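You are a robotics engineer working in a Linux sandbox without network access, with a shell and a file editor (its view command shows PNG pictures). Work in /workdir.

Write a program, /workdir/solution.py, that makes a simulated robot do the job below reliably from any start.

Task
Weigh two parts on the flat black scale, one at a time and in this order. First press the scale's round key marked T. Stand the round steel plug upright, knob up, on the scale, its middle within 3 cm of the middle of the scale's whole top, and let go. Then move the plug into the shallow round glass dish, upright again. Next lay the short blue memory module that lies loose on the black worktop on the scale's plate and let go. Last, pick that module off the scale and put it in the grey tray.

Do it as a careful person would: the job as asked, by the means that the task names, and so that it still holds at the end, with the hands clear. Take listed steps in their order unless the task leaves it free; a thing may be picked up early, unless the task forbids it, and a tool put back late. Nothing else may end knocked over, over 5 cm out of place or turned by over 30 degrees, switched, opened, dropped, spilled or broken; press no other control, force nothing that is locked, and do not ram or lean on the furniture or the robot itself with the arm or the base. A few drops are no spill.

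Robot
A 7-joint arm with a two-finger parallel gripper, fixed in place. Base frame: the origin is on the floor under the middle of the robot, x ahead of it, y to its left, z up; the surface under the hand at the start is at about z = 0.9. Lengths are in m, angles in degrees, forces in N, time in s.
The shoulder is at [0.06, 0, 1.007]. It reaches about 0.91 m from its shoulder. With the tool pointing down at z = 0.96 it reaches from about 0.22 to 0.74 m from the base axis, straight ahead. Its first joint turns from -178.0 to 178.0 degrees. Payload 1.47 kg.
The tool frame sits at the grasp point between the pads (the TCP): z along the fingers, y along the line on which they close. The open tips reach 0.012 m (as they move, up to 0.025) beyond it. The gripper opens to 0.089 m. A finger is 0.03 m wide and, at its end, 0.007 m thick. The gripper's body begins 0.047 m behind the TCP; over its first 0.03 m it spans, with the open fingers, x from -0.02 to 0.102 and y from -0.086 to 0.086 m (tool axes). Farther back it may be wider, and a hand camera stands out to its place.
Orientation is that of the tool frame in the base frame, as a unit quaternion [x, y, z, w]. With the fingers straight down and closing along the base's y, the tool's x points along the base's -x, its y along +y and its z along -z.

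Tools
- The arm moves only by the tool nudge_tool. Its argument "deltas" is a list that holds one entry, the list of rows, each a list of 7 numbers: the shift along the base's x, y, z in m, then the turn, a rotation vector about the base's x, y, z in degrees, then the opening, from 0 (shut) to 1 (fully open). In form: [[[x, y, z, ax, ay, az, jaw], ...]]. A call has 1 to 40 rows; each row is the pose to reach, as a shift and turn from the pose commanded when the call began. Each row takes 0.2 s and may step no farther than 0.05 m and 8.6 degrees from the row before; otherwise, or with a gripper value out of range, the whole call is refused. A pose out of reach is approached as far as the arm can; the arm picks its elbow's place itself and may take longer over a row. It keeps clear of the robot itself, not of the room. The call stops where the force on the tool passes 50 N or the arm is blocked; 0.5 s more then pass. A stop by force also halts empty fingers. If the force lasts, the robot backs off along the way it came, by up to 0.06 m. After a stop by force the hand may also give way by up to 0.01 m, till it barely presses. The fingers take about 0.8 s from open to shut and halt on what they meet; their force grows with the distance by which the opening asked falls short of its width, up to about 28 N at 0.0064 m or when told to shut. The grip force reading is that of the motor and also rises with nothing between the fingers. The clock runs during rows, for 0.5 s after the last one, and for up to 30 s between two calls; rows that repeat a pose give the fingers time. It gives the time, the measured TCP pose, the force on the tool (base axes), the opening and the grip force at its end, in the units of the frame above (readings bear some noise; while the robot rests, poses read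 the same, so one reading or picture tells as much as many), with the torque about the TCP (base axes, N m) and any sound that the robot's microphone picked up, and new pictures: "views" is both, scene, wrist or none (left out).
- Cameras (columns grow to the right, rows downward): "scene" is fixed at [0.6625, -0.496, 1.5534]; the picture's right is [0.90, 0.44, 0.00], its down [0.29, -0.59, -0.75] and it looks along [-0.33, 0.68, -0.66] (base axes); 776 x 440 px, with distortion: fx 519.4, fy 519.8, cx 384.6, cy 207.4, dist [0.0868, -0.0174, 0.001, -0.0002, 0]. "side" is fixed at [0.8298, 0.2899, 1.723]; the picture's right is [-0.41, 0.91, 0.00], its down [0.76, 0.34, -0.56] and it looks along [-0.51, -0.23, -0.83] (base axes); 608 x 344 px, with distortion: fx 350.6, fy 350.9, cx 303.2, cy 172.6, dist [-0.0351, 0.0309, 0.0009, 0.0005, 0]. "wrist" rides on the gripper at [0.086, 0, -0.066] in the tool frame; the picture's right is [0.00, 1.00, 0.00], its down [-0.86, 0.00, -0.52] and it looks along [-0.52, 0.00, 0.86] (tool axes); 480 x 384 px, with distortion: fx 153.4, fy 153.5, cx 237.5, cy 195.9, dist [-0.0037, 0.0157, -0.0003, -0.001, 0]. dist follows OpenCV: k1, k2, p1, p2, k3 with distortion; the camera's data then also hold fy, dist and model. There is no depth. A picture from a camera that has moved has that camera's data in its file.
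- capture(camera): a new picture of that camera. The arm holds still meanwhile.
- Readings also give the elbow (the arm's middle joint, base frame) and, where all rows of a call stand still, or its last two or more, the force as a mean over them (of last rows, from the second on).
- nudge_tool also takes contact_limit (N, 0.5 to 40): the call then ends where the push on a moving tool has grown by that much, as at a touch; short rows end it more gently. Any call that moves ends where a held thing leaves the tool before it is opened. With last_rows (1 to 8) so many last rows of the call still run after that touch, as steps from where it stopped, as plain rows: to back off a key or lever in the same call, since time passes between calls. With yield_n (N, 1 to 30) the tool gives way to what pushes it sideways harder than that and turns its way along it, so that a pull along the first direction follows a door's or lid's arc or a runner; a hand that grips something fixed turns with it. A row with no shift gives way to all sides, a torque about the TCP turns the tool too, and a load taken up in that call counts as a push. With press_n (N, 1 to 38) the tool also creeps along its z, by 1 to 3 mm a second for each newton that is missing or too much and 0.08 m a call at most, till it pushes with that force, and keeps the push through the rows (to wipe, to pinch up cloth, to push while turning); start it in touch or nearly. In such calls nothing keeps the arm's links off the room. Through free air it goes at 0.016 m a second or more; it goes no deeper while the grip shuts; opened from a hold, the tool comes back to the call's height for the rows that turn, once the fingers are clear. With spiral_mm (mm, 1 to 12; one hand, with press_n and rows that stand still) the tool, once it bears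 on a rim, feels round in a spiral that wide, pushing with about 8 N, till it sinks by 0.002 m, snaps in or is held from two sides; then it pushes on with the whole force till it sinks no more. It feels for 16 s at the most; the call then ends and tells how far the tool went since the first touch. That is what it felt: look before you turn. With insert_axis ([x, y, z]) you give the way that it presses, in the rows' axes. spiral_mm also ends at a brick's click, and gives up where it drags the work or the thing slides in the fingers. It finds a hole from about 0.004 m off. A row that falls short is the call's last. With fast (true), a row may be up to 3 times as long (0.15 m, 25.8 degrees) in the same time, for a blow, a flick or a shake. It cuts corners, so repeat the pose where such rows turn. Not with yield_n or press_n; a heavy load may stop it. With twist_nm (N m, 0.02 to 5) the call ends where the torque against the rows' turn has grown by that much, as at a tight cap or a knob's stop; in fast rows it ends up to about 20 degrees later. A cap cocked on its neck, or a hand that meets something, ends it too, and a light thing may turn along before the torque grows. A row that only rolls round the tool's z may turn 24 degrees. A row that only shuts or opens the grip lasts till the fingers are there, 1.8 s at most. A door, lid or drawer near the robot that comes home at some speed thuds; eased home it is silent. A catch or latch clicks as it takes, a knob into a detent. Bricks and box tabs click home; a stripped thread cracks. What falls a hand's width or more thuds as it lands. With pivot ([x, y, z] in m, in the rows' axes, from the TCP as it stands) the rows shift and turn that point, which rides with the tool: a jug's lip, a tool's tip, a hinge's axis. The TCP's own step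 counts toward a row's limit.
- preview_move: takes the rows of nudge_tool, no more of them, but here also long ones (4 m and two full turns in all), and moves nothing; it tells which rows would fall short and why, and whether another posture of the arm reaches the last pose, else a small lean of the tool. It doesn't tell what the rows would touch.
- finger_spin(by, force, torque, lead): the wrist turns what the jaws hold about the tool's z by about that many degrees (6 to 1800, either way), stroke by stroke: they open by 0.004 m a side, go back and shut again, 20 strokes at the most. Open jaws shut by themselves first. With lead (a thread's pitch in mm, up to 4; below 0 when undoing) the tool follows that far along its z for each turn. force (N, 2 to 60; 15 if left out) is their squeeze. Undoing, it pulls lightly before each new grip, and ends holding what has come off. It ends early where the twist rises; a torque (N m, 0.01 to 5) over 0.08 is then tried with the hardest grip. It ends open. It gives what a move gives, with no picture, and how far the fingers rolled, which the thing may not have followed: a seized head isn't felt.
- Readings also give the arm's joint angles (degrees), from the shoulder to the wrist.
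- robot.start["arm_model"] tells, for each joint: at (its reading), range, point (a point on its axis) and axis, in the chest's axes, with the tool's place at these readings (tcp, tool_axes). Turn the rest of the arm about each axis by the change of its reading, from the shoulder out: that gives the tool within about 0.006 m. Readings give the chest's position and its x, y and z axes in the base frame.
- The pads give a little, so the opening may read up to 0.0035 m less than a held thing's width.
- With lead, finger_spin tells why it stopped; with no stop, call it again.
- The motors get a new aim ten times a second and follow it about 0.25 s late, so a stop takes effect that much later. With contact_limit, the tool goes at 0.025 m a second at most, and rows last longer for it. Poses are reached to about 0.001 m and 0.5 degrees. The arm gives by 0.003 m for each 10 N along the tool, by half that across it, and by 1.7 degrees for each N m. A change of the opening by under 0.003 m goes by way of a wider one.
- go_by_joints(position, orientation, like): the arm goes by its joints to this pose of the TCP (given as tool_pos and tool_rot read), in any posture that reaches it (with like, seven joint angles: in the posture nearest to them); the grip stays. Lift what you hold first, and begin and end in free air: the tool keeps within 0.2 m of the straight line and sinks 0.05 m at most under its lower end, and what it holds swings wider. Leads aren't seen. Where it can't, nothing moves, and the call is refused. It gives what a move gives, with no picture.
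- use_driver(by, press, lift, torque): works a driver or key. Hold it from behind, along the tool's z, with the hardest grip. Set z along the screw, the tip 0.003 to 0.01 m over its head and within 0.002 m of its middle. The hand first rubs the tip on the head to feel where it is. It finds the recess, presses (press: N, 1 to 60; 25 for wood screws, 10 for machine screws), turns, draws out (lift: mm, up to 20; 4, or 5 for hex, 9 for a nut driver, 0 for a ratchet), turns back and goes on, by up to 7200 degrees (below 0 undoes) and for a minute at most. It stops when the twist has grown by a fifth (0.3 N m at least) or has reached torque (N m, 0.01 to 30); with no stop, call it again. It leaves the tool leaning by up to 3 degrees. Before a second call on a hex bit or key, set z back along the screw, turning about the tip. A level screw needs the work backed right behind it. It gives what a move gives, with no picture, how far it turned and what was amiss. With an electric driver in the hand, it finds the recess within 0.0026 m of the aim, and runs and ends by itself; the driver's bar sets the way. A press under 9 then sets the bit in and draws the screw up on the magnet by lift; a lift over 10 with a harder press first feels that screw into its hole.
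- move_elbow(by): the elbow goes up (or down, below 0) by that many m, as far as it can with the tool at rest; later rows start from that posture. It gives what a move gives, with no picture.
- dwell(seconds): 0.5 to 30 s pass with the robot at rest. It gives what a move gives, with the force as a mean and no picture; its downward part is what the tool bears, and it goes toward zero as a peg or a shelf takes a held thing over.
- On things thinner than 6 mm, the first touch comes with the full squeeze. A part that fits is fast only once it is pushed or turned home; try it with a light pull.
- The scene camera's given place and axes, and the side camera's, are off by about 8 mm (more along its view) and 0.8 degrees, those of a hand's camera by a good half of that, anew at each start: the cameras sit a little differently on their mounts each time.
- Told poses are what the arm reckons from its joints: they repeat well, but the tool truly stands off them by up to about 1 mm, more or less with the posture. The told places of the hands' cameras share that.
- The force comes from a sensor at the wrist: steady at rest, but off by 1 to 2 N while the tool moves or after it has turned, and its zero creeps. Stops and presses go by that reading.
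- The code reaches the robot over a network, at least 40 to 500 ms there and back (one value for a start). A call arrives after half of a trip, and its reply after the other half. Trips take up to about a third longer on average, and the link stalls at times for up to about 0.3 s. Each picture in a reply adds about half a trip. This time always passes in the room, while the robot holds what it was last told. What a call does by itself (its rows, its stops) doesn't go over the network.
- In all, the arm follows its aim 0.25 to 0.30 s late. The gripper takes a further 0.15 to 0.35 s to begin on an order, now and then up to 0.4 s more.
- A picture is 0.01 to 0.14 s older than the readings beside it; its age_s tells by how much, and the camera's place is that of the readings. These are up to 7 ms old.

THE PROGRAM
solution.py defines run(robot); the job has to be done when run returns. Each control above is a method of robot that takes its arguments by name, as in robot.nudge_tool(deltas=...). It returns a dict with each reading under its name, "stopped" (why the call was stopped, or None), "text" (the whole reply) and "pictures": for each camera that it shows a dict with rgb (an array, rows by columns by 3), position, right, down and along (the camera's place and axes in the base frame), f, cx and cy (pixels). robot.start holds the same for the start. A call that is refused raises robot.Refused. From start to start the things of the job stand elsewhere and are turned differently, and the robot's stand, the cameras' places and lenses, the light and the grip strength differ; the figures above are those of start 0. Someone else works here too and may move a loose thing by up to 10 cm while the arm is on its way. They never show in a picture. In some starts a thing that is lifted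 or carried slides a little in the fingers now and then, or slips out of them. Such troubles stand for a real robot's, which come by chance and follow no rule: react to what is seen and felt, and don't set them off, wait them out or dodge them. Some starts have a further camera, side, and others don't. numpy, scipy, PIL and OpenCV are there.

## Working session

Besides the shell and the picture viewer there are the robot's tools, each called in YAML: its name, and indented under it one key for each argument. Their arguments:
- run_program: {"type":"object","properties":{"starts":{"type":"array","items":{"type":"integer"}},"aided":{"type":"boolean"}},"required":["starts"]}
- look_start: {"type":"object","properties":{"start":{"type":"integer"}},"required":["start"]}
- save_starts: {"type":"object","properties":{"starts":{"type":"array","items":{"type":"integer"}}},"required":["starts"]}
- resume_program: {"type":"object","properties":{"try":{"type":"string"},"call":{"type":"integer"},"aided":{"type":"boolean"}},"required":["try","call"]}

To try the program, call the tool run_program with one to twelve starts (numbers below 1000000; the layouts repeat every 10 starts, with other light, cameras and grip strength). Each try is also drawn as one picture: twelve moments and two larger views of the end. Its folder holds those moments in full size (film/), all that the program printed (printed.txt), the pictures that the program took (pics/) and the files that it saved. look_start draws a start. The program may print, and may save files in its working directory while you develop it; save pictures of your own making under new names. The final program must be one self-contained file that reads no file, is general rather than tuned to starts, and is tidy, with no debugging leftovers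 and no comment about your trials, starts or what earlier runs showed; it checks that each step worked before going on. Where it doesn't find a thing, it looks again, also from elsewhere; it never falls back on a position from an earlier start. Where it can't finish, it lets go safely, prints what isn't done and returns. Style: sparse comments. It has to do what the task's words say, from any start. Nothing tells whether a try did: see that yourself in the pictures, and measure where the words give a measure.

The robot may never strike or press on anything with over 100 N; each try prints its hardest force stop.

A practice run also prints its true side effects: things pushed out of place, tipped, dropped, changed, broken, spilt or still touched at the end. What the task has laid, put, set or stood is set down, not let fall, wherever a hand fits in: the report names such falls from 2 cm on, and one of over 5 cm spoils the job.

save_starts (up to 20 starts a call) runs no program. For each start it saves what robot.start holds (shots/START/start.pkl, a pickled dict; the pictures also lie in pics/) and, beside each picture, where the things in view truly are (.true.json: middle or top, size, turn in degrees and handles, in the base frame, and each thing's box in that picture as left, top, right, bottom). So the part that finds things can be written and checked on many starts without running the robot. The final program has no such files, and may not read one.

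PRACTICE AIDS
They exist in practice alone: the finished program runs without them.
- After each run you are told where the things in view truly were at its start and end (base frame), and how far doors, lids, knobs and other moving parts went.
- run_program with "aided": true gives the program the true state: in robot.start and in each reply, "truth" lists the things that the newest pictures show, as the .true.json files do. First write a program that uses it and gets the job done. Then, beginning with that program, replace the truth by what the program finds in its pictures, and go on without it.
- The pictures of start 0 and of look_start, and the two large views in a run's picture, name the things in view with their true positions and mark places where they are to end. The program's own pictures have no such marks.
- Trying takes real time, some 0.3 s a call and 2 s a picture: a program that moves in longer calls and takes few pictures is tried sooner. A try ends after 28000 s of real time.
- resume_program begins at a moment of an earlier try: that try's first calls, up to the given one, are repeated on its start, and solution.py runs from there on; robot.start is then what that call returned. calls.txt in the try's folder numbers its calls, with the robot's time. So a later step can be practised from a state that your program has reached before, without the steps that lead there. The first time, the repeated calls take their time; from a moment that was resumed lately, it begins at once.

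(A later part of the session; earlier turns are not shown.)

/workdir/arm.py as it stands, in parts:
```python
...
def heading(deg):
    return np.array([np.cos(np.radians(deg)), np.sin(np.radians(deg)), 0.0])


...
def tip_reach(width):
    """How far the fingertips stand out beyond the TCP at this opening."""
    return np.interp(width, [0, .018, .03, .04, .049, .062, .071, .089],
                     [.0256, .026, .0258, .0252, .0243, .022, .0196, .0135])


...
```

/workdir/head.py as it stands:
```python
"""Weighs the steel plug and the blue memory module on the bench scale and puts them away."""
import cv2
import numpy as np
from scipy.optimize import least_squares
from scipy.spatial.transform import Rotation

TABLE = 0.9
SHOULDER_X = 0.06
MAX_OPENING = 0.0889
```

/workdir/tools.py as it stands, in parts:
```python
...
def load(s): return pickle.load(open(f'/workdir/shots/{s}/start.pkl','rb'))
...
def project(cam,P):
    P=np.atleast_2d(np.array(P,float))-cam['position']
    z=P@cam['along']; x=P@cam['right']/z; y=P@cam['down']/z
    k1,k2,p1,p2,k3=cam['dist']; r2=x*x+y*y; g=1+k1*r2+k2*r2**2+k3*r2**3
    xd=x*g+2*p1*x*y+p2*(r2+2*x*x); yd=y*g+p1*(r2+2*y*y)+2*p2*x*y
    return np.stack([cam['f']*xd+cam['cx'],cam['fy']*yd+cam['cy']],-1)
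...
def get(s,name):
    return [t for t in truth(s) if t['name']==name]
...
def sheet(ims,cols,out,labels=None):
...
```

run_program:
  starts: [0,1,3,4,5,6]
  aided: true

```text
start 0: the program ran to its end; ended at 183 s after 88 calls; force stops 0; side effects: none; picture: runs/006_start0/film.png
truly, at the start (base frame, m): bench scale tare button middle [0.579, -0.135, 0.919], slid to -0.0 (shut 0.0, open 0.002); plug middle [0.38, 0.026, 0.913], turned -108.0 degrees; bench scale pan top [0.614, -0.023, 0.918], turned -45.0 degrees; glass dish middle [0.362, 0.291, 0.907], turned 13.0 degrees; laptop memory module middle [0.596, 0.233, 0.905], turned 117.0 degrees; laptop tray middle [0.476, 0.162, 0.916], turned 146.0 degrees; white vent plug middle [0.46, 0.53, 1.014], turned -45.0 degrees; white vent plug middle [0.502, 0.5, 1.034], turned -45.0 degrees; blue ported cap middle [0.513, 0.501, 0.976], turned -45.0 degrees; blue ported cap middle [0.469, 0.54, 0.966], turned -45.0 degrees; memory module middle [0.422, 0.48, 0.933], turned -71.0 degrees; bluish PTFE tubing middle [0.523, 0.547, 1.047]; memory module middle [0.394, 0.495, 0.919], turned -71.0 degrees; memory module middle [0.407, 0.491, 0.919], turned -71.0 degrees; memory module middle [0.432, 0.485, 0.92], turned -71.0 degrees; slotted board rack middle [0.418, 0.493, 0.915], turned -71.0 degrees
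truly, at the end (base frame, m): bench scale tare button middle [0.579, -0.135, 0.919], slid to -0.0 (shut 0.0, open 0.002); plug middle [0.359, 0.296, 0.917], turned -77.0 degrees; bench scale pan top [0.614, -0.023, 0.918], turned -45.0 degrees; glass dish middle [0.359, 0.296, 0.907], turned 13.0 degrees; laptop memory module middle [0.443, 0.184, 0.906], turned 146.0 degrees; laptop tray middle [0.476, 0.162, 0.916], turned 146.0 degrees; laptop memory module middle [0.516, 0.157, 0.905], turned 153.0 degrees; memory module middle [0.59, 0.254, 0.902], turned -55.0 degrees; memory module middle [0.599, 0.297, 0.901], turned -54.0 degrees; thin PTFE tubing middle [0.572, 0.393, 0.972]; flow cell middle [0.527, 0.418, 0.943], turned -67.0 degrees; thick silicone tubing middle [0.688, 0.308, 0.969]; luer collar middle [0.641, 0.394, 1.007], turned -49.0 degrees; thick silicone tubing middle [0.603, 0.425, 1.087]; thick silicone tubing middle [0.631, 0.386, 0.937]; white vent plug middle [0.589, 0.452, 1.008], turned -45.0 degrees
truly, parts that move: bench scale tare button slides from 0 (shut) to 2 (open) mm: -0 at the start, -0 to 1.5 on the way, -0 at the end; white tube clamp turns from 0 (shut) to 60 (open) degrees: -0 at the start, -0 to -0 on the way, -0 at the end; pump power switch turns from -14 (shut) to 14 (open) degrees: 14 at the start, 14 to 14 on the way, 14 at the end; tube clamp catch slides from 0 (shut) to 5 (open) mm: -0 at the start, -0 to -0 on the way, -0 at the end; reverse key slides from 0 (shut) to 2 (open) mm: -0 at the start, -0 to -0 on the way, -0 at the end; zero key slides from 0 (shut) to 2 (open) mm: -0 at the start, -0 to -0 on the way, -0 at the end
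True [0.91769686 0.91770026]
MOVED plug [0.38  0.026 0.913] -108.0 [0.443 0.009 0.913] -116.0 plug
   inhand plug [ 2.7  0.3 21. ] 0 -115.0 0.0208
   inhand plug [ 2.5 -0.2 21. ] 0 -124.0 0.0208
scale touch 0.9526
   inhand plug [-0.3  0.1 21.3] 0 -124.0 0.0208
   inhand plug [ 0.4  0.1 20.9] 0 -76.0 0.0208
   inhand plug [-0.7  0.3 21.8] 0 -76.0 0.0208
enter False
level False
dish touch 0.9115984323249282
[0.359 0.296 0.917] 0 [-0.003  0.005  0.   ]
h [0.89871184 0.9029425 ] 5.0822167067113675
grip 0.0301
   inhand laptop memory module [-1.4  0.  23. ] 3 117.0 0.0301
   inhand laptop memory module [-0.4 -0.2 22.1] 3 78.0 0.0301
[0.9171784  0.91722492]
h [0.91681013 0.91651013] -0.36186056338155703
grip 0.0301
   inhand laptop memory module [ 0.8  0.4 24.2] 0 78.0 0.0301
   inhand laptop memory module [ 0.5  0.3 24.4] 0 101.0 0.0301
[0.903306 0.903306]
[0.443 0.184 0.906] [0.4428385  0.18436772 0.916     ]

start 1: the program ran to its end; ended at 200 s after 88 calls; force stops 0; side effects: none; picture: runs/006_start1/film.png
truly, at the start (base frame, m): bench scale tare button middle [0.614, -0.029, 0.919], slid to -0.0 (shut 0.0, open 0.002); plug middle [0.37, 0.174, 0.913], turned 146.0 degrees; bench scale pan top [0.649, 0.084, 0.918], turned -45.0 degrees; glass dish middle [0.209, 0.327, 0.907], turned 162.0 degrees; laptop memory module middle [0.631, 0.339, 0.905], turned 117.0 degrees; laptop tray middle [0.45, 0.293, 0.916], turned 147.0 degrees; laptop memory module middle [0.49, 0.289, 0.905], turned 154.0 degrees; thick silicone tubing middle [0.638, 0.531, 1.087]; memory module middle [0.63, 0.362, 0.902], turned -54.0 degrees; thin PTFE tubing middle [0.717, 0.479, 1.154]; thin PTFE tubing middle [0.607, 0.499, 0.972]; bench scale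 middle [0.636, 0.071, 0.909], turned -45.0 degrees; memory module middle [0.634, 0.403, 0.901], turned -54.0 degrees; flow cell middle [0.563, 0.524, 0.943], turned -66.0 degrees; white vent plug middle [0.537, 0.606, 1.034], turned -45.0 degrees; thick silicone tubing middle [0.675, 0.529, 1.056]
truly, at the end (base frame, m): bench scale tare button middle [0.614, -0.029, 0.919], slid to -0.0 (shut 0.0, open 0.002); plug middle [0.205, 0.331, 0.917], turned -178.0 degrees; bench scale pan top [0.649, 0.084, 0.918], turned -45.0 degrees; glass dish middle [0.205, 0.331, 0.907], turned 164.0 degrees; laptop memory module middle [0.417, 0.315, 0.906], turned 147.0 degrees; laptop tray middle [0.45, 0.293, 0.916], turned 147.0 degrees; laptop memory module middle [0.49, 0.289, 0.905], turned 154.0 degrees; memory module middle [0.626, 0.36, 0.901], turned -54.0 degrees; flow cell middle [0.563, 0.524, 0.943], turned -66.0 degrees; memory module middle [0.634, 0.403, 0.901], turned -54.0 degrees; thin PTFE tubing middle [0.607, 0.499, 0.972]; memory module middle [0.458, 0.586, 0.933], turned -71.0 degrees; thick silicone tubing middle [0.638, 0.531, 1.087]; memory module middle [0.467, 0.591, 0.92], turned -71.0 degrees; memory module middle [0.442, 0.597, 0.919], turned -71.0 degrees; white vent plug middle [0.537, 0.606, 1.034], turned -45.0 degrees
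truly, parts that move: bench scale tare button slides from 0 (shut) to 2 (open) mm: -0 at the start, -0 to 1.5 on the way, -0 at the end; white tube clamp turns from 0 (shut) to 60 (open) degrees: -0 at the start, -0 to -0 on the way, -0 at the end; pump power switch turns from -14 (shut) to 14 (open) degrees: 14 at the start, 14 to 14 on the way, 14 at the end; tube clamp catch slides from 0 (shut) to 5 (open) mm: -0 at the start, -0 to -0 on the way, -0 at the end
True [0.91720046 0.91717419]
   inhand plug [ 0.3 -0.3 21. ] 0 146.0 0.0201
   inhand plug [ 0.7 -0.  21.5] 0 123.0 0.0201
scale touch 0.9525
   inhand plug [ 0.   0.2 21.6] 0 123.0 0.0201
   inhand plug [-0.6  0.1 22.1] 0 -178.0 0.0201
   inhand plug [-0.1  0.6 21.5] 0 -178.0 0.0201
enter False
level True
dish touch 0.9043977873266162
[0.205 0.331 0.917] 0 [-0.004  0.004  0.   ]
h [0.89826605 0.90229886] 4.846348089302206
grip 0.03
   inhand laptop memory module [ 0.4 -0.  21.8] 4 117.0 0.03
   inhand laptop memory module [ 0.9 -0.4 21.8] 3 88.0 0.03
[0.9167 0.9167]
h [0.91620832 0.91614795] -0.07281212795310746
grip 0.03
   inhand laptop memory module [-0.1  0.1 23.1] 0 88.0 0.03
   inhand laptop memory module [-0.   0.2 23.1] 1 117.0 0.03
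[0.90304479 0.9033073 ]
[0.417 0.315 0.906] [0.41645318 0.31478556 0.916     ]

start 3: the program ran to its end; ended at 275 s after 135 calls; force stops 0; side effects: laptop memory module was let fall 4 cm into its place; picture: runs/006_start3/film.png
truly, at the start (base frame, m): bench scale tare button middle [0.65, -0.064, 0.919], slid to -0.0 (shut 0.0, open 0.002); plug middle [0.501, 0.059, 0.913], turned -129.0 degrees; bench scale pan top [0.684, 0.048, 0.918], turned -45.0 degrees; glass dish middle [0.334, 0.26, 0.907], turned -64.0 degrees; laptop memory module middle [0.666, 0.304, 0.905], turned 117.0 degrees; laptop tray middle [0.516, 0.219, 0.916], turned -45.0 degrees; laptop memory module middle [0.478, 0.231, 0.905], turned -38.0 degrees; bench scale middle [0.672, 0.036, 0.909], turned -45.0 degrees
truly, at the end (base frame, m): bench scale tare button middle [0.65, -0.064, 0.919], slid to -0.0 (shut 0.0, open 0.002); plug middle [0.331, 0.264, 0.917], turned -93.0 degrees; bench scale pan top [0.684, 0.048, 0.918], turned -45.0 degrees; glass dish middle [0.331, 0.265, 0.907], turned -64.0 degrees; laptop memory module middle [0.497, 0.238, 0.906], turned 154.0 degrees; laptop tray middle [0.517, 0.222, 0.916], turned -46.0 degrees; laptop memory module middle [0.476, 0.209, 0.905], turned -36.0 degrees; memory module middle [0.665, 0.327, 0.902], turned -54.0 degrees; memory module middle [0.669, 0.368, 0.901], turned -54.0 degrees; thin PTFE tubing middle [0.642, 0.464, 0.972]; flow cell middle [0.598, 0.489, 0.943], turned -66.0 degrees; luer socket middle [0.676, 0.474, 1.048], turned -38.0 degrees; luer collar middle [0.678, 0.479, 1.056], turned -38.0 degrees; thick silicone tubing middle [0.758, 0.379, 0.969]; luer collar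 middle [0.711, 0.465, 1.007], turned -49.0 degrees; thick silicone tubing middle [0.673, 0.496, 1.087]
truly, parts that move: bench scale tare button slides from 0 (shut) to 2 (open) mm: -0 at the start, -0 to 1.5 on the way, -0 at the end; white tube clamp turns from 0 (shut) to 60 (open) degrees: -0 at the start, -0 to -0 on the way, -0 at the end; right reagent cupboard door turns from 0 (shut) to 108 (open) degrees: 0 at the start, 0 to 0 on the way, 0 at the end; tube clamp catch slides from 0 (shut) to 5 (open) mm: -0 at the start, -0 to -0 on the way, -0 at the end
 180), 'laptop tray': (array([0.516, 0.219, 0.916]), 0), 'green': (array([0.478, 0.231, 0.905]), 0), 'bench scale': (array([0.672, 0.036, 0.909]), 0)}
h [0.90161251 0.90157812] -0.041482502963807705
grip 0.0
SLIPPED time_s: 197.7
tool_pos: [0.5046, 0.2687, 0.9315]
tool_rot: [0.994, -0.111, 0.001, 0.002]
force: [-0.3, 0.1, -0.1]
moment: [-0.01, -0.04, 0.0]
opening: 0.0
gripper_force: 16.8
joint angles: [20.5, 11.5, 11.6, 108.9, -2.9, 59.9, 46.0]
elbow: [0.1581, 0.048, 1.2841]
joints allow a turn about the tool's z of: [130.0, -260.0]
chest position: [-0.0001, 0.0, 1.007]
chest axes: [[1.0, 0.0, 0.0], [0.0, 1.0, 0.0], [0.0, 0.0, 1.0]]
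stopped in row 4: the held thing left the tool; the commanded pose is now the measured one
{'bench scale tare button': (array([ 0.65 , -0.064,  0.919]), None), 'plug': (array([0.331, 0.264, 0.917]), 0), 'bench scale pan': (array([0.684, 0.048, 0.918]), None), 'glass dish': (array([0.331, 0.265, 0.907]), 0), 'laptop memory module': (array([0.505, 0.26 , 0.906]), 180), 'laptop tray': (array([0.518, 0.223, 0.916]), 0), 'green': (array([0.478, 0.231, 0.905]), 0), 'bench scale': (array([0.672, 0.036, 0.909]), 0)}
h [0.90381535 0.90166076] -2.596138753252817
grip 0.0099
SLIPPED time_s: 228.0
tool_pos: [0.5054, 0.2605, 0.9311]
tool_rot: [0.991, -0.13, -0.001, 0.023]
force: [0.0, -0.3, 0.0]
moment: [0.05, 0.01, 0.0]
opening: 0.0
gripper_force: 18.8
joint angles: [21.1, 12.1, 10.8, 107.9, -4.7, 62.1, 49.0]
elbow: [0.161, 0.0488, 1.283]
joints allow a turn about the tool's z of: [130.0, -230.0]
chest position: [-0.0001, 0.0, 1.007]
chest axes: [[1.0, 0.0, 0.0], [0.0, 1.0, 0.0], [0.0, 0.0, 1.0]]
stopped in row 4: the held thing left the tool; the commanded pose is now the measured one
MOVED laptop memory module [0.505 0.26  0.906] 165.0 [0.502 0.248 0.906] 165.0 slipped
{'bench scale tare button': (array([ 0.65 , -0.064,  0.919]), None), 'plug': (array([0.331, 0.264, 0.917]), 0), 'bench scale pan': (array([0.684, 0.048, 0.918]), None), 'glass dish': (array([0.331, 0.265, 0.907]), 0), 'laptop memory module': (array([0.502, 0.248, 0.906]), 180), 'laptop tray': (array([0.518, 0.222, 0.916]), 0), 'green': (array([0.476, 0.223, 0.905]), 0), 'bench scale': (array([0.672, 0.036, 0.909]), 0)}
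h [0.90376159 0.9015649 ] -2.6467615725548743
grip 0.0
   inhand laptop memory module [-2.2 12.  65.4] 180 154.0 0.0
   inhand laptop memory module [68.9 15.5 65.6] 180 154.0 0.0
[0.90179456 0.90180005]
[0.497 0.238 0.906] [0.54478633 0.19322641 0.916     ]

start 4: the program ran to its end; ended at 249 s after 122 calls; force stops 0; side effects: none; picture: runs/006_start4/film.png
truly, at the start (base frame, m): bench scale tare button middle [0.615, -0.17, 0.919], slid to -0.0 (shut 0.0, open 0.002); plug middle [0.418, -0.019, 0.913], turned 57.0 degrees; bench scale pan top [0.649, -0.058, 0.918], turned -45.0 degrees; glass dish middle [0.268, 0.231, 0.907], turned -164.0 degrees; laptop memory module middle [0.631, 0.198, 0.905], turned 117.0 degrees; laptop tray middle [0.496, 0.127, 0.916], turned -26.0 degrees; laptop memory module middle [0.455, 0.126, 0.905], turned -19.0 degrees; memory module middle [0.63, 0.221, 0.902], turned -54.0 degrees; luer collar middle [0.647, 0.372, 1.136], turned -46.0 degrees; memory module middle [0.634, 0.262, 0.901], turned -54.0 degrees; flow cell middle [0.563, 0.383, 0.943], turned -66.0 degrees; bench scale middle [0.636, -0.07, 0.909], turned -45.0 degrees; thick silicone tubing middle [0.638, 0.39, 1.087]; memory module middle [0.458, 0.445, 0.933], turned -71.0 degrees; white vent plug middle [0.537, 0.464, 1.034], turned -45.0 degrees; thin PTFE tubing middle [0.717, 0.337, 1.154]
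truly, at the end (base frame, m): bench scale tare button middle [0.615, -0.17, 0.919], slid to -0.0 (shut 0.0, open 0.002); plug middle [0.265, 0.236, 0.917], turned 95.0 degrees; bench scale pan top [0.649, -0.058, 0.918], turned -45.0 degrees; glass dish middle [0.265, 0.236, 0.907], turned -165.0 degrees; laptop memory module middle [0.533, 0.109, 0.906], turned 154.0 degrees; laptop tray middle [0.496, 0.127, 0.916], turned -26.0 degrees; laptop memory module middle [0.455, 0.126, 0.905], turned -19.0 degrees; memory module middle [0.626, 0.219, 0.902], turned -54.0 degrees; memory module middle [0.634, 0.262, 0.901], turned -54.0 degrees; flow cell middle [0.563, 0.383, 0.943], turned -66.0 degrees; thick silicone tubing middle [0.723, 0.273, 0.969]; luer collar middle [0.676, 0.359, 1.007], turned -49.0 degrees; thick silicone tubing middle [0.638, 0.39, 1.087]; thick silicone tubing middle [0.666, 0.351, 0.937]; luer collar middle [0.647, 0.372, 1.136], turned -46.0 degrees; white vent plug middle [0.624, 0.417, 1.008], turned -45.0 degrees
truly, parts that move: bench scale tare button slides from 0 (shut) to 2 (open) mm: -0 at the start, -0 to 1.5 on the way, -0 at the end; white tube clamp turns from 0 (shut) to 60 (open) degrees: -0 at the start, -0 to -0 on the way, -0 at the end; pump power switch turns from -14 (shut) to 14 (open) degrees: 14 at the start, 14 to 14 on the way, 14 at the end; tube clamp catch slides from 0 (shut) to 5 (open) mm: -0 at the start, -0 to -0 on the way, -0 at the end; run key slides from 0 (shut) to 2 (open) mm: -0 at the start, -0 to -0 on the way, -0 at the end; reverse key slides from 0 (shut) to 2 (open) mm: -0 at the start, -0 to -0 on the way, -0 at the end; zero key slides from 0 (shut) to 2 (open) mm: -0 at the start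, -0 to -0 on the way, -0 at the end; max key slides from 0 (shut) to 2 (open) mm: -0 at the start, -0 to -0 on the way, -0 at the end
s: [5.6, 25.5, 0.6, 82.4, -0.7, 71.9, 99.6]
elbow: [0.233, 0.0171, 1.2491]
joints allow a turn about the tool's z of: [80.0, -290.0]
chest position: [0.0, -0.0004, 1.0069]
chest axes: [[1.0, -0.0002, -0.0001], [0.0002, 1.0, 0.0004], [0.0001, -0.0004, 1.0]]
stopped in row 6: the held thing left the tool; the commanded pose is now the measured one
MOVED laptop memory module [0.631 0.199 0.949] 117.0 [0.671 0.087 0.906] 118.0 slipped
{'bench scale tare button': (array([ 0.615, -0.17 ,  0.919]), None), 'plug': (array([0.265, 0.236, 0.917]), 0), 'bench scale pan': (array([ 0.649, -0.058,  0.918]), None), 'glass dish': (array([0.265, 0.236, 0.907]), 0), 'laptop memory module': (array([0.671, 0.087, 0.906]), 0), 'laptop tray': (array([0.496, 0.127, 0.916]), 0), 'green': (array([0.455, 0.126, 0.905]), 0), 'bench scale': (array([ 0.636, -0.07 ,  0.909]), 0)}
h [0.89850526 0.89841169] -0.1128597056904356
grip 0.0299
   inhand laptop memory module [ 1.4 -0.5 19.3] 1 118.0 0.0299
   inhand laptop memory module [ 1.3 -0.4 18.8] 1 75.0 0.0299
[0.91657176 0.91661652]
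h [0.91622433 0.9164482 ] 0.2700410656112911
grip 0.0299
   inhand laptop memory module [-0.3  0.1 22.8] 0 74.0 0.0299
SLIPPED time_s: 203.6
tool_pos: [0.6006, 0.0254, 0.9726]
tool_rot: [-0.648, 0.761, -0.002, 0.005]
force: [2.1, 3.5, 1.7]
moment: [-0.39, 0.27, 0.0]
opening: 0.0
gripper_force: 22.6
joint angles: [6.8, 13.2, -4.8, 99.8, 1.4, 66.6, 100.9]
elbow: [0.1769, 0.0102, 1.28]
joints allow a turn about the tool's z of: [70.0, -280.0]
chest position: [-0.0002, 0.0003, 1.0069]
chest axes: [[1.0, 0.0002, 0.0], [-0.0002, 1.0, -0.0003], [0.0, 0.0003, 1.0]]
stopped in row 5: the held thing left the tool; the commanded pose is now the measured one
MOVED laptop memory module [ 0.649 -0.06   0.948] 74.0 [0.613 0.001 0.92 ] 79.0 slipped
{'bench scale tare button': (array([ 0.615, -0.17 ,  0.919]), None), 'plug': (array([0.265, 0.236, 0.917]), 0), 'bench scale pan': (array([ 0.649, -0.058,  0.918]), None), 'glass dish': (array([0.265, 0.236, 0.907]), 0), 'laptop memory module': (array([0.613, 0.001, 0.92 ]), 0), 'laptop tray': (array([0.496, 0.127, 0.916]), 0), 'green': (array([0.455, 0.126, 0.905]), 0), 'bench scale': (array([ 0.636, -0.07 ,  0.909]), 0)}
h [0.91612616 0.91620677] 0.09722944565164997
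grip 0.0299
   inhand laptop memory module [ 0.3 -0.2 22.8] 0 79.0 0.0299
   inhand laptop memory module [ 0.3 -0.3 22.9] 0 97.0 0.0299
[0.90265558 0.90272754]
[0.533 0.109 0.906] [0.53195176 0.10946515 0.916     ]

start 5: the program ran to its end; ended at 179 s after 88 calls; force stops 0; side effects: none; picture: runs/006_start5/film.png
truly, at the start (base frame, m): bench scale tare button middle [0.579, -0.135, 0.919], slid to -0.0 (shut 0.0, open 0.002); plug middle [0.344, 0.025, 0.913], turned -91.0 degrees; bench scale pan top [0.614, -0.022, 0.918], turned -45.0 degrees; glass dish middle [0.237, 0.269, 0.907], turned 66.0 degrees; laptop memory module middle [0.596, 0.233, 0.905], turned 117.0 degrees; laptop tray middle [0.466, 0.142, 0.916], turned 107.0 degrees; bench scale middle [0.601, -0.035, 0.909], turned -45.0 degrees; laptop memory module middle [0.494, 0.114, 0.905], turned 114.0 degrees; pump plug middle [0.802, -0.155, 1.07], turned -45.0 degrees
truly, at the end (base frame, m): bench scale tare button middle [0.579, -0.135, 0.919], slid to -0.0 (shut 0.0, open 0.002); plug middle [0.233, 0.273, 0.917], turned -40.0 degrees; bench scale pan top [0.614, -0.022, 0.918], turned -45.0 degrees; glass dish middle [0.233, 0.273, 0.907], turned 66.0 degrees; laptop memory module middle [0.455, 0.18, 0.906], turned 107.0 degrees; laptop tray middle [0.466, 0.142, 0.916], turned 107.0 degrees; laptop memory module middle [0.494, 0.114, 0.905], turned 114.0 degrees; memory module middle [0.591, 0.254, 0.902], turned -55.0 degrees; memory module middle [0.598, 0.297, 0.901], turned -54.0 degrees; thin PTFE tubing middle [0.572, 0.393, 0.972]; thick silicone tubing middle [0.688, 0.308, 0.969]; luer socket middle [0.605, 0.404, 1.048], turned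 -38.0 degrees; flow cell middle [0.527, 0.418, 0.943], turned -66.0 degrees; luer collar middle [0.607, 0.409, 1.056], turned -38.0 degrees; bench scale middle [0.601, -0.035, 0.909], turned -45.0 degrees; thick silicone tubing middle [0.631, 0.386, 0.937]
truly, parts that move: bench scale tare button slides from 0 (shut) to 2 (open) mm: -0 at the start, -0 to 1.5 on the way, -0 at the end; white tube clamp turns from 0 (shut) to 60 (open) degrees: -0 at the start, -0 to -0 on the way, -0 at the end; pump power switch turns from -14 (shut) to 14 (open) degrees: 14 at the start, 14 to 14 on the way, 14 at the end; tube clamp catch slides from 0 (shut) to 5 (open) mm: -0 at the start, -0 to -0 on the way, -0 at the end
True [0.91775758 0.91780051]
   inhand plug [-0.3 -0.1 21.3] 0 -91.0 0.0199
   inhand plug [-0.9  0.5 21.3] 0 -100.0 0.0199
scale touch 0.9527
   inhand plug [-0.6 -0.1 21.4] 0 -100.0 0.0199
   inhand plug [ 0.4  0.6 21.2] 0 -39.0 0.0199
   inhand plug [-0.4  0.1 21. ] 0 -40.0 0.0199
enter False
level True
dish touch 0.9039991502023376
[0.233 0.273 0.917] 0 [-0.004  0.004  0.   ]
h [0.89876256 0.90275073] 4.793091521641787
grip 0.03
   inhand laptop memory module [-0.9 -0.3 22.3] 3 117.0 0.03
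   inhand laptop memory module [-1.1 -0.3 22.6] 3 78.0 0.03
[0.91718721 0.91720942]
h [0.9166651 0.9167935] 0.1548853559783323
grip 0.03
   inhand laptop memory module [ 1.   0.2 23.2] 0 78.0 0.03
   inhand laptop memory module [ 0.8 -0.1 23.7] 0 99.0 0.03
[0.90347388 0.90351789]
[0.455 0.18  0.906] [0.45430513 0.18025219 0.916     ]

start 6: the program ran to its end; ended at 193 s after 88 calls; force stops 0; side effects: none; picture: runs/006_start6/film.png
truly, at the start (base frame, m): bench scale tare button middle [0.65, -0.064, 0.919], slid to -0.0 (shut 0.0, open 0.002); plug middle [0.429, 0.079, 0.913], turned 143.0 degrees; bench scale pan top [0.684, 0.048, 0.918], turned -45.0 degrees; glass dish middle [0.291, 0.235, 0.907], turned -8.0 degrees; laptop memory module middle [0.667, 0.303, 0.905], turned 117.0 degrees; laptop tray middle [0.516, 0.219, 0.916], turned -45.0 degrees; laptop memory module middle [0.478, 0.231, 0.905], turned -38.0 degrees; white vent plug middle [0.573, 0.57, 1.034], turned -45.0 degrees; memory module middle [0.493, 0.551, 0.933], turned -71.0 degrees; white vent plug middle [0.53, 0.601, 1.014], turned -45.0 degrees; bluish PTFE tubing middle [0.533, 0.625, 1.057]; memory module middle [0.465, 0.566, 0.919], turned -71.0 degrees; memory module middle [0.478, 0.562, 0.919], turned -71.0 degrees; thick silicone tubing middle [0.673, 0.496, 1.087]; blue ported cap middle [0.583, 0.571, 0.976], turned -45.0 degrees; flow cell middle [0.598, 0.489, 0.943], turned -67.0 degrees
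truly, at the end (base frame, m): bench scale tare button middle [0.65, -0.064, 0.919], slid to -0.0 (shut 0.0, open 0.002); plug middle [0.288, 0.24, 0.917], turned 177.0 degrees; bench scale pan top [0.684, 0.048, 0.918], turned -45.0 degrees; glass dish middle [0.288, 0.24, 0.907], turned -8.0 degrees; laptop memory module middle [0.545, 0.191, 0.906], turned 135.0 degrees; laptop tray middle [0.516, 0.219, 0.916], turned -45.0 degrees; laptop memory module middle [0.478, 0.231, 0.905], turned -38.0 degrees; memory module middle [0.661, 0.325, 0.901], turned -53.0 degrees; memory module middle [0.669, 0.368, 0.901], turned -54.0 degrees; thin PTFE tubing middle [0.643, 0.464, 0.972]; flow cell middle [0.598, 0.489, 0.943], turned -67.0 degrees; luer collar middle [0.678, 0.479, 1.056], turned -39.0 degrees; thick silicone tubing middle [0.758, 0.379, 0.969]; bench scale middle [0.672, 0.035, 0.909], turned -45.0 degrees; luer collar middle [0.712, 0.465, 1.007], turned -49.0 degrees; luer socket middle [0.715, 0.466, 1.016], turned -49.0 degrees
truly, parts that move: bench scale tare button slides from 0 (shut) to 2 (open) mm: -0 at the start, -0 to 1.5 on the way, -0 at the end; white tube clamp turns from 0 (shut) to 60 (open) degrees: -0 at the start, -0 to -0 on the way, -0 at the end; pump power switch turns from -14 (shut) to 14 (open) degrees: 14 at the start, 14 to 14 on the way, 14 at the end; right reagent cupboard door turns from 0 (shut) to 108 (open) degrees: 0 at the start, 0 to 0 on the way, 0 at the end; tube clamp catch slides from 0 (shut) to 5 (open) mm: -0 at the start, -0 to -0 on the way, -0 at the end; run key slides from 0 (shut) to 2 (open) mm: -0 at the start, -0 to -0 on the way, -0 at the end; reverse key slides from 0 (shut) to 2 (open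) mm: -0 at the start, -0 to -0 on the way, -0 at the end; zero key slides from 0 (shut) to 2 (open) mm: -0 at the start, -0 to -0 on the way, -0 at the end
True [0.91779163 0.91780005]
   inhand plug [-0.1 -0.9 21.4] 0 143.0 0.0208
   inhand plug [-0.8 -0.7 21.4] 0 135.0 0.0208
scale touch 0.9529
   inhand plug [ 0.3 -0.9 21.2] 0 135.0 0.0208
   inhand plug [ 0.2 -0.3 20.6] 0 177.0 0.0208
   inhand plug [ 0.  -0.2 20.7] 0 177.0 0.0208
enter False
level True
dish touch 0.9045001272723457
[0.288 0.24  0.917] 0 [-0.003  0.005  0.   ]
h [0.90185885 0.90315478] 1.5625796356352366
grip 0.03
   inhand laptop memory module [-0.7 -0.8 23.3] 0 117.0 0.03
   inhand laptop memory module [-0.5 -0.6 23.4] 1 85.0 0.03
[0.91746747 0.91752227]
h [0.91659604 0.91692202] 0.39318653520216046
grip 0.03
   inhand laptop memory module [-0.1 -0.8 23.9] 0 85.0 0.03
   inhand laptop memory module [-0.5 -1.  23.3] 0 106.0 0.03
[0.90320211 0.90336718]
[0.545 0.191 0.906] [0.54428427 0.19071573 0.916     ]
```

```bash
cd /workdir
grep -v -E "^(tool_rot|force|moment|gripper|joint|elbow|chest|opening)" runs/006_start3/printed.txt | cut -c1-200 | head -40; ls runs/006_start3; python3 -c "
from tools import *
L=pickle.load(open('runs/006_start3/log.pkl','rb'))
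print([l['tag'] for l in L])
ims=[l for l in L if l['tag'] in ('slipped','module_on','module')][2:]
def crop(l,k=3):
    c=l['cam']; P=l['truth']['laptop memory module']['c']
    p=project(c,P)[0]; M=np.array([[k,0,190-k*p[0]],[0,k,190-k*p[1]]])
    return cv2.warpAffine(c['rgb'],M,(380,380),flags=cv2.INTER_CUBIC)
sheet([crop(l) for l in ims[:12]],4,'v/a.png',[l['tag'] for l in ims])
"
```

```text
True [0.91660041 0.91659486]
   inhand plug [-0.1  0.4 20.7] 0 -129.0 0.0195
   inhand plug [ 0.2  1.  24.8] 0 -133.0 0.0201
scale touch 0.9564
   inhand plug [-0.2  0.8 21.8] 0 -133.0 0.0195
   inhand plug [-0.5  0.7 24.1] 0 -93.0 0.0201
   inhand plug [-0.3  0.1 24.3] 0 -93.0 0.0201
enter False
level True
dish touch 0.9042983739349214
[0.331 0.264 0.917] 0 [-0.003  0.005  0.   ]
h [0.89717795 0.90254843] 6.435406759051337
grip 0.03
   inhand laptop memory module [-0.4  0.  20.9] 4 117.0 0.03
   inhand laptop memory module [ 0.7  0.2 21.1] 4 85.0 0.03
[0.91586751 0.91592224]
h [0.91524424 0.91524742] 0.003842728318314265
grip 0.03
   inhand laptop memory module [ 0.8  0.1 22.4] 0 85.0 0.03
SLIPPED time_s: 169.7
tool_pos: [0.5, 0.2951, 0.971]
stopped in row 11: the held thing left the tool; the commanded pose is now the measured one
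MOVED laptop memory module [0.683 0.047 0.949] 85.0 [0.505 0.269 0.906] 167.0 slipped
{'bench scale tare button': (array([ 0.65 , -0.064,  0.919]), None), 'plug': (array([0.331, 0.264, 0.917]), 0), 'bench scale pan': (array([0.684, 0.048, 0.918]), None), 'glass dish': (array([0.331, 0.
h [0.90161251 0.90157812] -0.041482502963807705
grip 0.0
SLIPPED time_s: 197.7
tool_pos: [0.5046, 0.2687, 0.9315]
stopped in row 4: the held thing left the tool; the commanded pose is now the measured one
{'bench scale tare button': (array([ 0.65 , -0.064,  0.919]), None), 'plug': (array([0.331, 0.264, 0.917]), 0), 'bench scale pan': (array([0.684, 0.048, 0.918]), None), 'glass dish': (array([0.331, 0.
h [0.90381535 0.90166076] -2.596138753252817
grip 0.0099
SLIPPED time_s: 228.0
tool_pos: [0.5054, 0.2605, 0.9311]
stopped in row 4: the held thing left the tool; the commanded pose is now the measured one
MOVED laptop memory module [0.505 0.26  0.906] 165.0 [0.502 0.248 0.906] 165.0 slipped
{'bench scale tare button': (array([ 0.65 , -0.064,  0.919]), None), 'plug': (array([0.331, 0.264, 0.917]), 0), 'bench scale pan': (array([0.684, 0.048, 0.918]), None), 'glass dish': (array([0.331, 0.
h [0.90376159 0.9015649 ] -2.6467615725548743
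grip 0.0
   inhand laptop memory module [-2.2 12.  65.4] 180 154.0 0.0
calls.txt
film
film.png
log.pkl
pics
printed.txt
solution.py
['survey', 'survey', 'survey', 'survey', 'calib', 'calib', 'calib', 'calib', 'scale', 'plug', 'plug', 'held', 'scale_held', 'onscale', 'plug_on', 'plug_on', 'held', 'dish_held', 'dish_held', 'indish', 'module', 'module', 'modheld', 'scale_modheld', 'modscale', 'tray', 'module_on', 'module_on', 'modheld', 'slipped', 'module_on', 'module_on', 'slipped', 'module_on', 'module_on', 'slipped', 'module_on', 'module_on', 'modheld', 'tray_held', 'intray']
```

View /workdir/v/a.png

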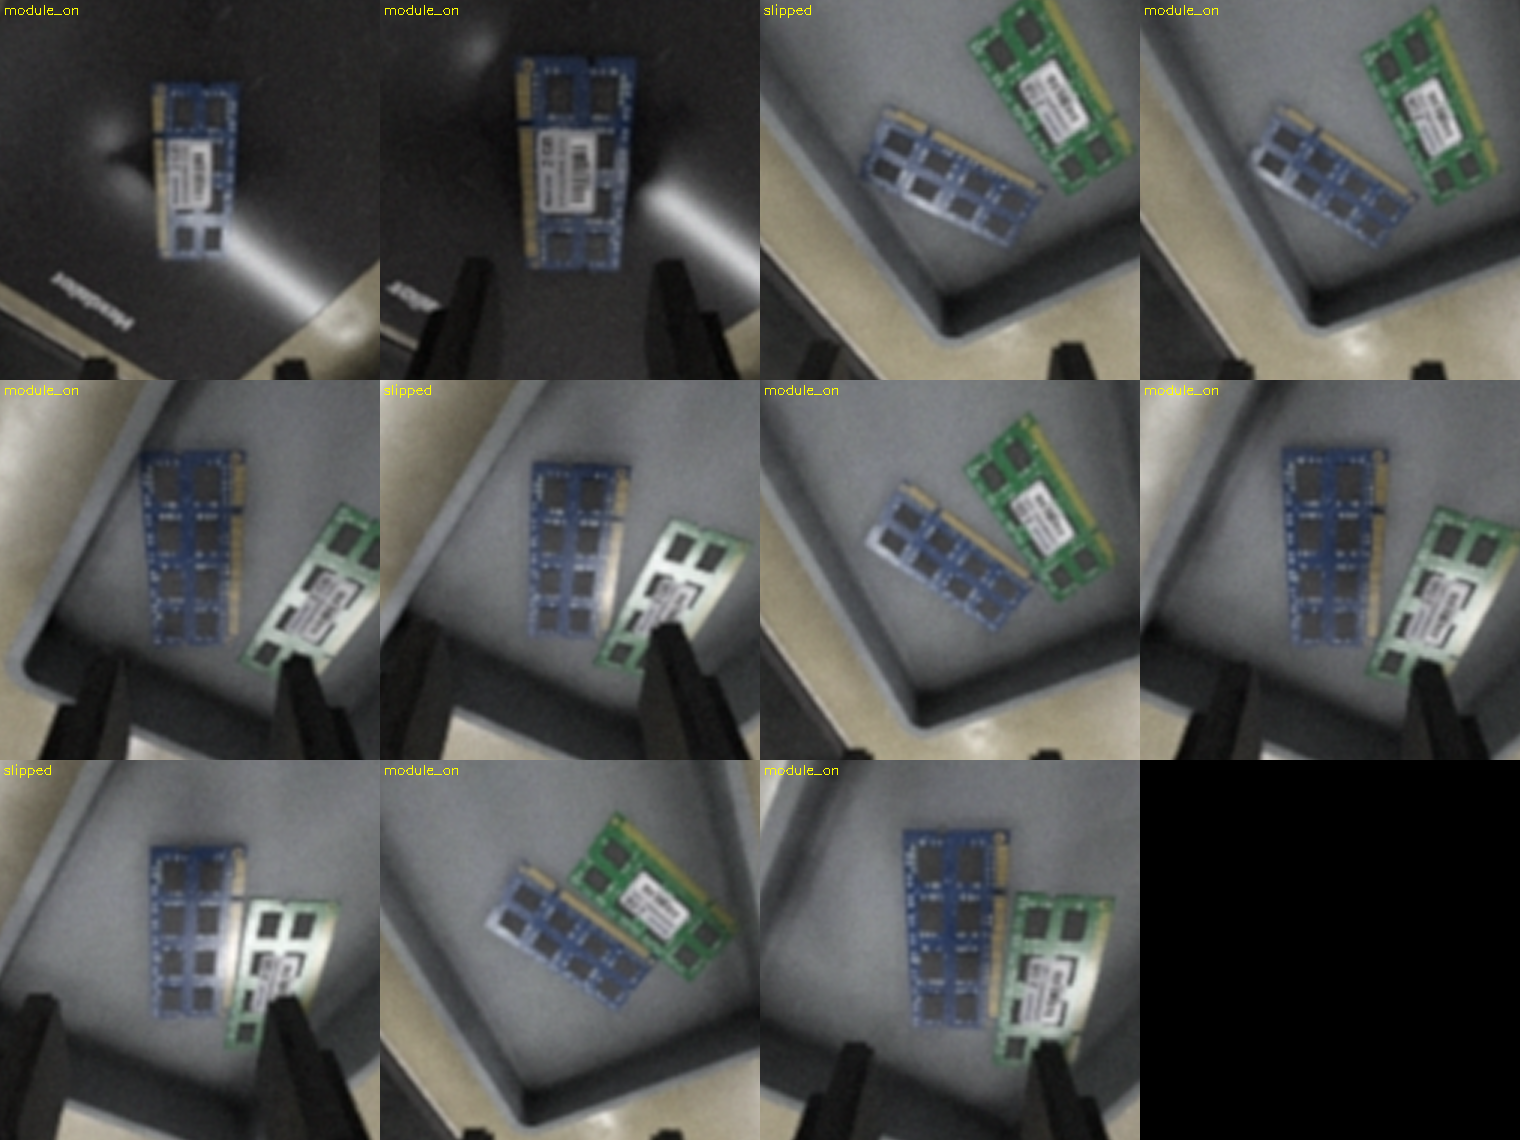

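```bash
cd /workdir
python3 -c "
from tools import *
ims=[]
for s in (0,3,5):
    L=pickle.load(open(f'runs/006_start{s}/log.pkl','rb'))
    ims+=[l['cam']['rgb'][:250] for l in L if l['tag']=='survey'][1:]
    ims+=[l['cam']['rgb'][:250] for l in L if l['tag']=='calib'][:3]
sheet(ims,3,'v/a.png')
"
```

```text
(no output)
```

View /workdir/v/a.png

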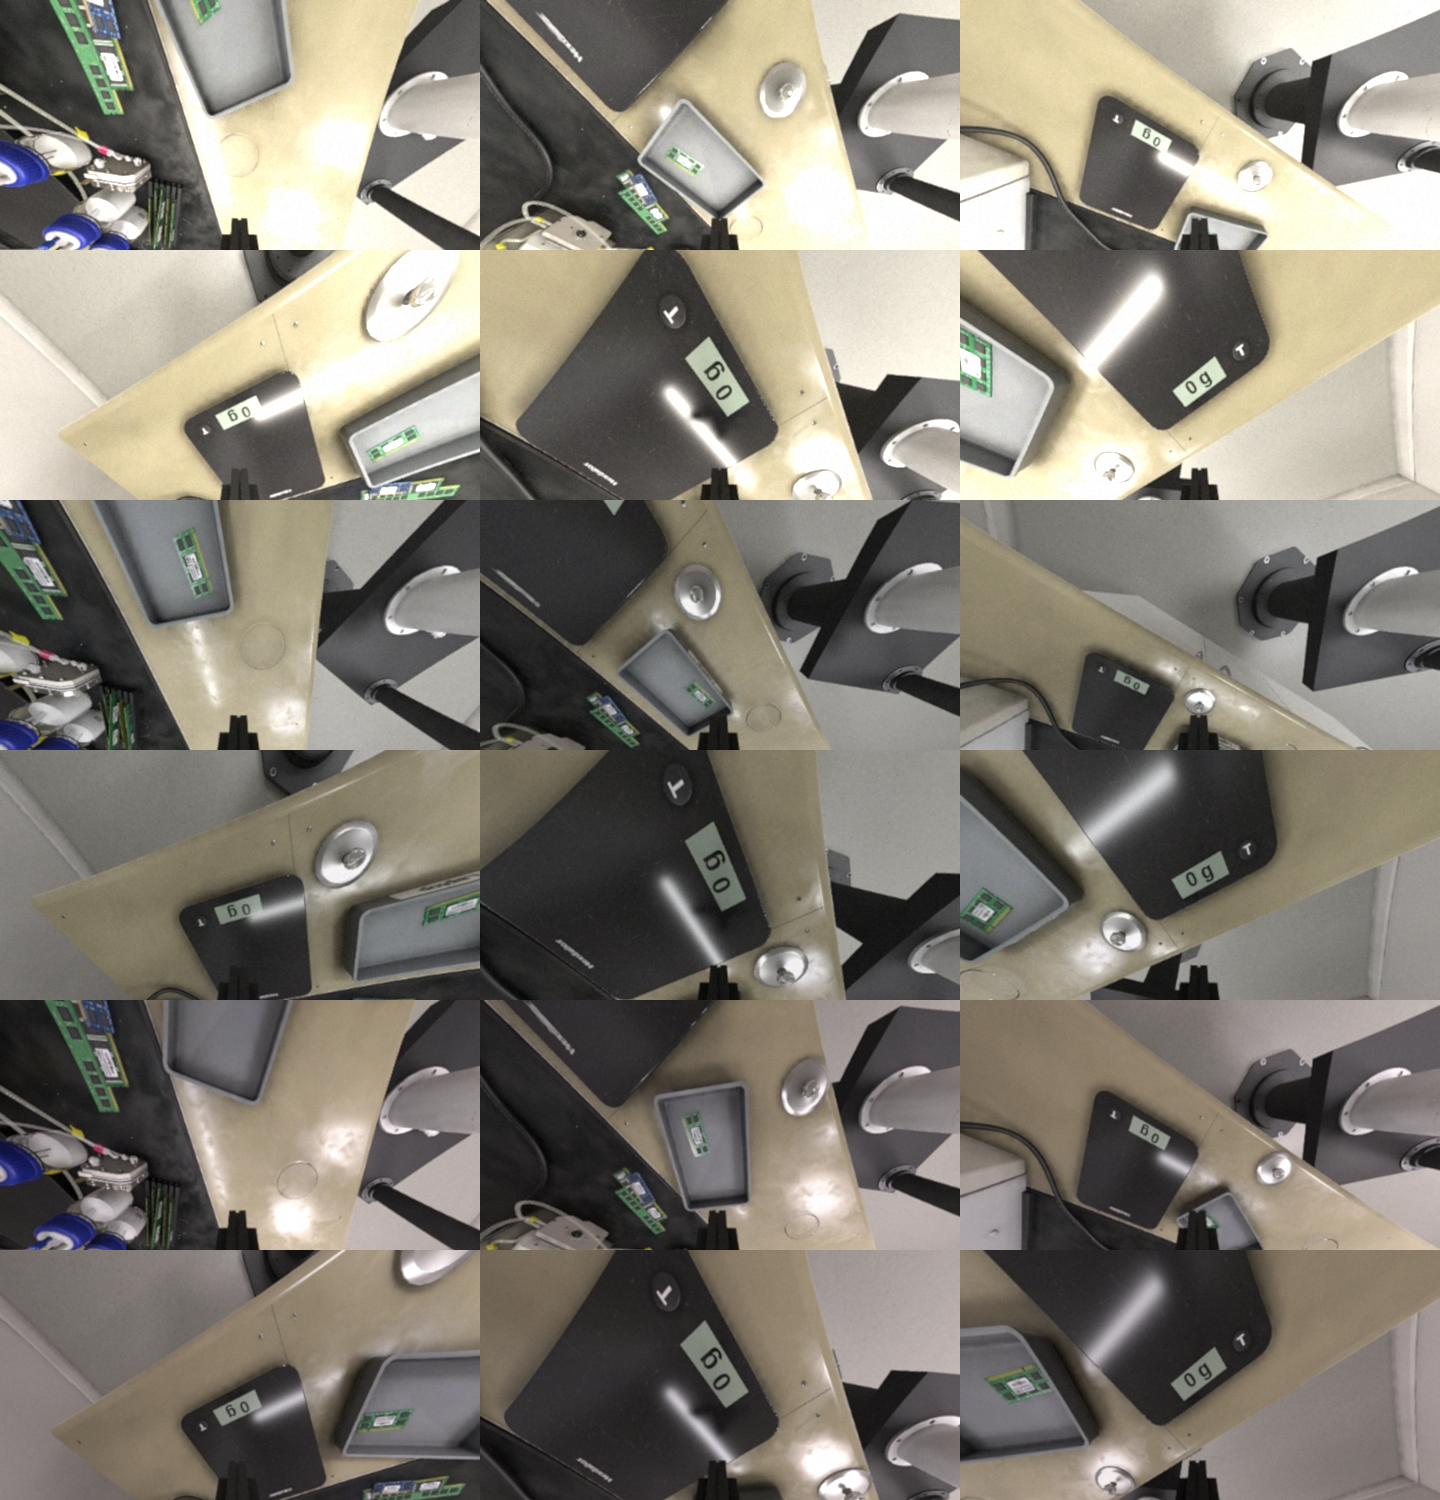

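```bash
cd /workdir; cat > cam.py <<'E'

# ---------------------------------------------------------------- pictures

class Picture:
    """One camera picture. `mount` is the camera's shift and turn from its told place, in its own axes."""

    def __init__(self, data, mount=None, opening=None):
        self.data = data
        self.rgb = np.asarray(data['rgb'], np.float32)
        self.place(np.zeros(6) if mount is None else mount)
        self.clear = np.ones(self.rgb.shape[:2], np.float32)
        if opening is not None:
            self.hide_hand(opening)

    def place(self, mount):
        told = np.array([self.data[k] for k in ('right', 'down', 'along')], float)
        self.origin = np.asarray(self.data['position'], float) + mount[:3] @ told
        self.axes = Rotation.from_rotvec(mount[3:]).as_matrix().T @ told

    def lens(self, q):
        d = self.data
        depth = np.maximum(q[..., 2], 1e-3)
        x, y = q[..., 0] / depth, q[..., 1] / depth
        k1, k2, p1, p2, k3 = d.get('dist', np.zeros(5))
        r2 = np.minimum(x * x + y * y, 5.0)
        gain = 1 + r2 * (k1 + r2 * (k2 + r2 * k3))
        u = x * gain + 2 * p1 * x * y + p2 * (r2 + 2 * x * x)
        v = y * gain + 2 * p2 * x * y + p1 * (r2 + 2 * y * y)
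        return np.stack([d['f'] * u + d['cx'], d.get('fy', d['f']) * v + d['cy']], -1)

    def project(self, points):
        return self.lens((np.asarray(points) - self.origin) @ self.axes.T)

    def hide_hand(self, opening):
        """Marks the pixels that the gripper's fingers and body cover."""
        tool_to_camera = np.array([[0, 1, 0], [-.856, 0, -.517], [-.517, 0, .856]])
        tip = tip_reach(opening)
        sections = [(tip + .003, .012), (tip - .015, .013), (tip - .021, .019), (tip - .05, .033), (-.05, .06)]
        for side in (1, -1):
            rings = [[(x, side * (opening / 2 + y), z) for x in (-.018, .018) for y in (-.004, thick)]
                     for z, thick in sections]
            for a, b in zip(rings, rings[1:]):
                pixels = self.lens((np.array(a + b) - [.0863, 0, -.065]) @ tool_to_camera.T)
                cv2.fillConvexPoly(self.clear, cv2.convexHull(pixels.astype(np.int32)), 0)
        self.clear[int(self.data['cy'] + .6 * self.data['f']):] = 0

    def sample(self, points, image=None):
        """The colours at a 2-D array of points in the room, and whether each point is in view."""
        pixels = self.project(points).astype(np.float32)
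        u, v = pixels[..., 0], pixels[..., 1]
        image = self.rgb if image is None else image
        return (cv2.remap(image, u, v, cv2.INTER_CUBIC, borderMode=cv2.BORDER_REPLICATE),
                cv2.remap(self.clear, u, v, cv2.INTER_LINEAR) > .99)


def grid(centre, half, z, cell):
    """Points of a level square; columns run along x, rows along y."""
    steps = np.arange(-round(half / cell), round(half / cell) + 1) * cell
    x, y = np.meshgrid(centre[0] + steps, centre[1] + steps)
    return np.stack([x, y, np.full_like(x, z)], -1)


def turned(points, yaw):
    c, s = np.cos(np.radians(yaw)), np.sin(np.radians(yaw))
    return np.asarray(points) @ np.array([[c, s], [-s, c]])


def box_outline(length, width, centre=(0, 0), corner=.003, spacing=.002):
    """Rows of [x, y, outward normal] along the straight parts of a rectangle."""
    rows = []
    for axis, across, along in ((0, length, width), (1, width, length)):
        for side in (1, -1):
            for t in np.linspace(corner - along / 2, along / 2 - corner, int(along / spacing)):
                rows.append([side * across / 2, t, side, 0] if axis == 0 else [t, side * across / 2, 0, side])
    return np.array(rows) + [*centre, 0, 0]


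def ring_outline(radius, centre=(0, 0), count=120):
    a = np.linspace(0, 2 * np.pi, count, endpoint=False)
    return np.c_[radius * np.cos(a) + centre[0], radius * np.sin(a) + centre[1], np.cos(a), np.sin(a)]
E
cat > t_cal.py <<'E'
from tools import *
exec(open('head.py').read()+open('arm.py').read()+open('cam.py').read())
def edge_pixels(pic,P,N,span):
    t=np.linspace(-span,span,41)
    pts=P[:,None]+t[None,:,None]*N[:,None]
    c,ok=pic.sample(pts)
    g=-np.gradient(cv2.GaussianBlur(c[...,1],(0,0),1.5,sigmaY=.01),axis=1)
    k=np.clip(g.argmax(1),1,39); i=np.arange(len(k))
    a,b,cc=g[i,k-1],g[i,k],g[i,k+1]
    off=(k+np.clip(.5*(a-cc)/np.minimum(a-2*b+cc,-1e-6),-1,1)-20)*span/20
    good=ok.all(1)&(b>.3*np.median(b))
    Q=P+off[:,None]*N; T=np.cross([0,0,1.],N)
    px=pic.project(Q); tan=pic.project(Q+.001*T)-px; nrm=tan[:,::-1]*[1,-1]/np.linalg.norm(tan,axis=1)[:,None]
    return px,nrm,good
def model(q):
    o=box_outline(q[3],q[4]); o=box_outline(.066,.03); o[:,0]*=q[3]/.066; o[:,1]*=q[4]/.03
    return np.c_[turned(o[:,:2],q[2])+q[:2],np.full(len(o),q[5])],np.c_[turned(o[:,2:],q[2]),np.zeros(len(o))]
M={}
for s in (0,1,3,4,5,6):
    L=pickle.load(open(f'runs/006_start{s}/log.pkl','rb'))
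    pics=[Picture(l['cam'],None,l['opening']) for l in L if l['tag'] in('calib','scale','onscale','modscale')][1:]
    tr=L[5]['truth']; C=tr['bench scale pan']['c']-.019*heading(45)
    d=C-.084*heading(45)
    x=np.r_[np.zeros(6),d[:2],135,.066,.03,.918]
    for span in (.012,.006,.003,.003):
        P,N=model(x[6:]); obs=[edge_pixels(p,P,N,span) for p in pics]
        def res(x):
            P,_=model(x[6:]); r=[]
            for p,(px,n,g) in zip(pics,obs):
                p.place(x[:6]); r.append(((p.project(P)-px)*n).sum(1)[g])
            return np.r_[np.concatenate(r),x[:3]/.004*.3,x[3:6]/.008*.3,(x[11]-.918)/.0005]
        o=least_squares(res,x,loss='soft_l1',f_scale=.3,x_scale=np.r_[[.001]*8,1,.001,.001,.001]); x=o.x; r=res(x)
    K=tr['bench scale tare button']['c']
    print(s,'mount',(x[:3]*1000).round(1),np.degrees(x[3:6]).round(2),'disp-C',(turned(x[6:8]-C[:2],45)*1000).round(1),'disp-K',(turned(x[6:8]-K[:2],45)*1000).round(1),x[8].round(2),(x[9:]*1000).round(2),'mad',np.median(abs(r)).round(3),[round(np.median(abs(((p.project(model(x[6:])[0])-px)*n).sum(1)[g])),2) for p,(px,n,g) in zip(pics,obs)])
    M[s]=x[:6]
pickle.dump(M,open('mounts.pkl','wb'))
E
python3 t_cal.py | sed 's/np.float64//g'
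```

```text
Traceback (most recent call last):
  File "/workdir/t_cal.py", line 32, in <module>
    o=least_squares(res,x,loss='soft_l1',f_scale=.3,x_scale=np.r_[[.001]*8,1,.001,.001,.001]); x=o.x; r=res(x)
  File "/workdir/t_cal.py", line 28, in res
    P,_=model(x[6:]); r=[]
        ~~~~~^^^^^^^
  File "/workdir/t_cal.py", line 16, in model
    o=box_outline(q[3],q[4]); o=box_outline(.066,.03); o[:,0]*=q[3]/.066; o[:,1]*=q[4]/.03
  File "<string>", line 193, in box_outline
ValueError: Number of samples, -252, must be non-negative.
```

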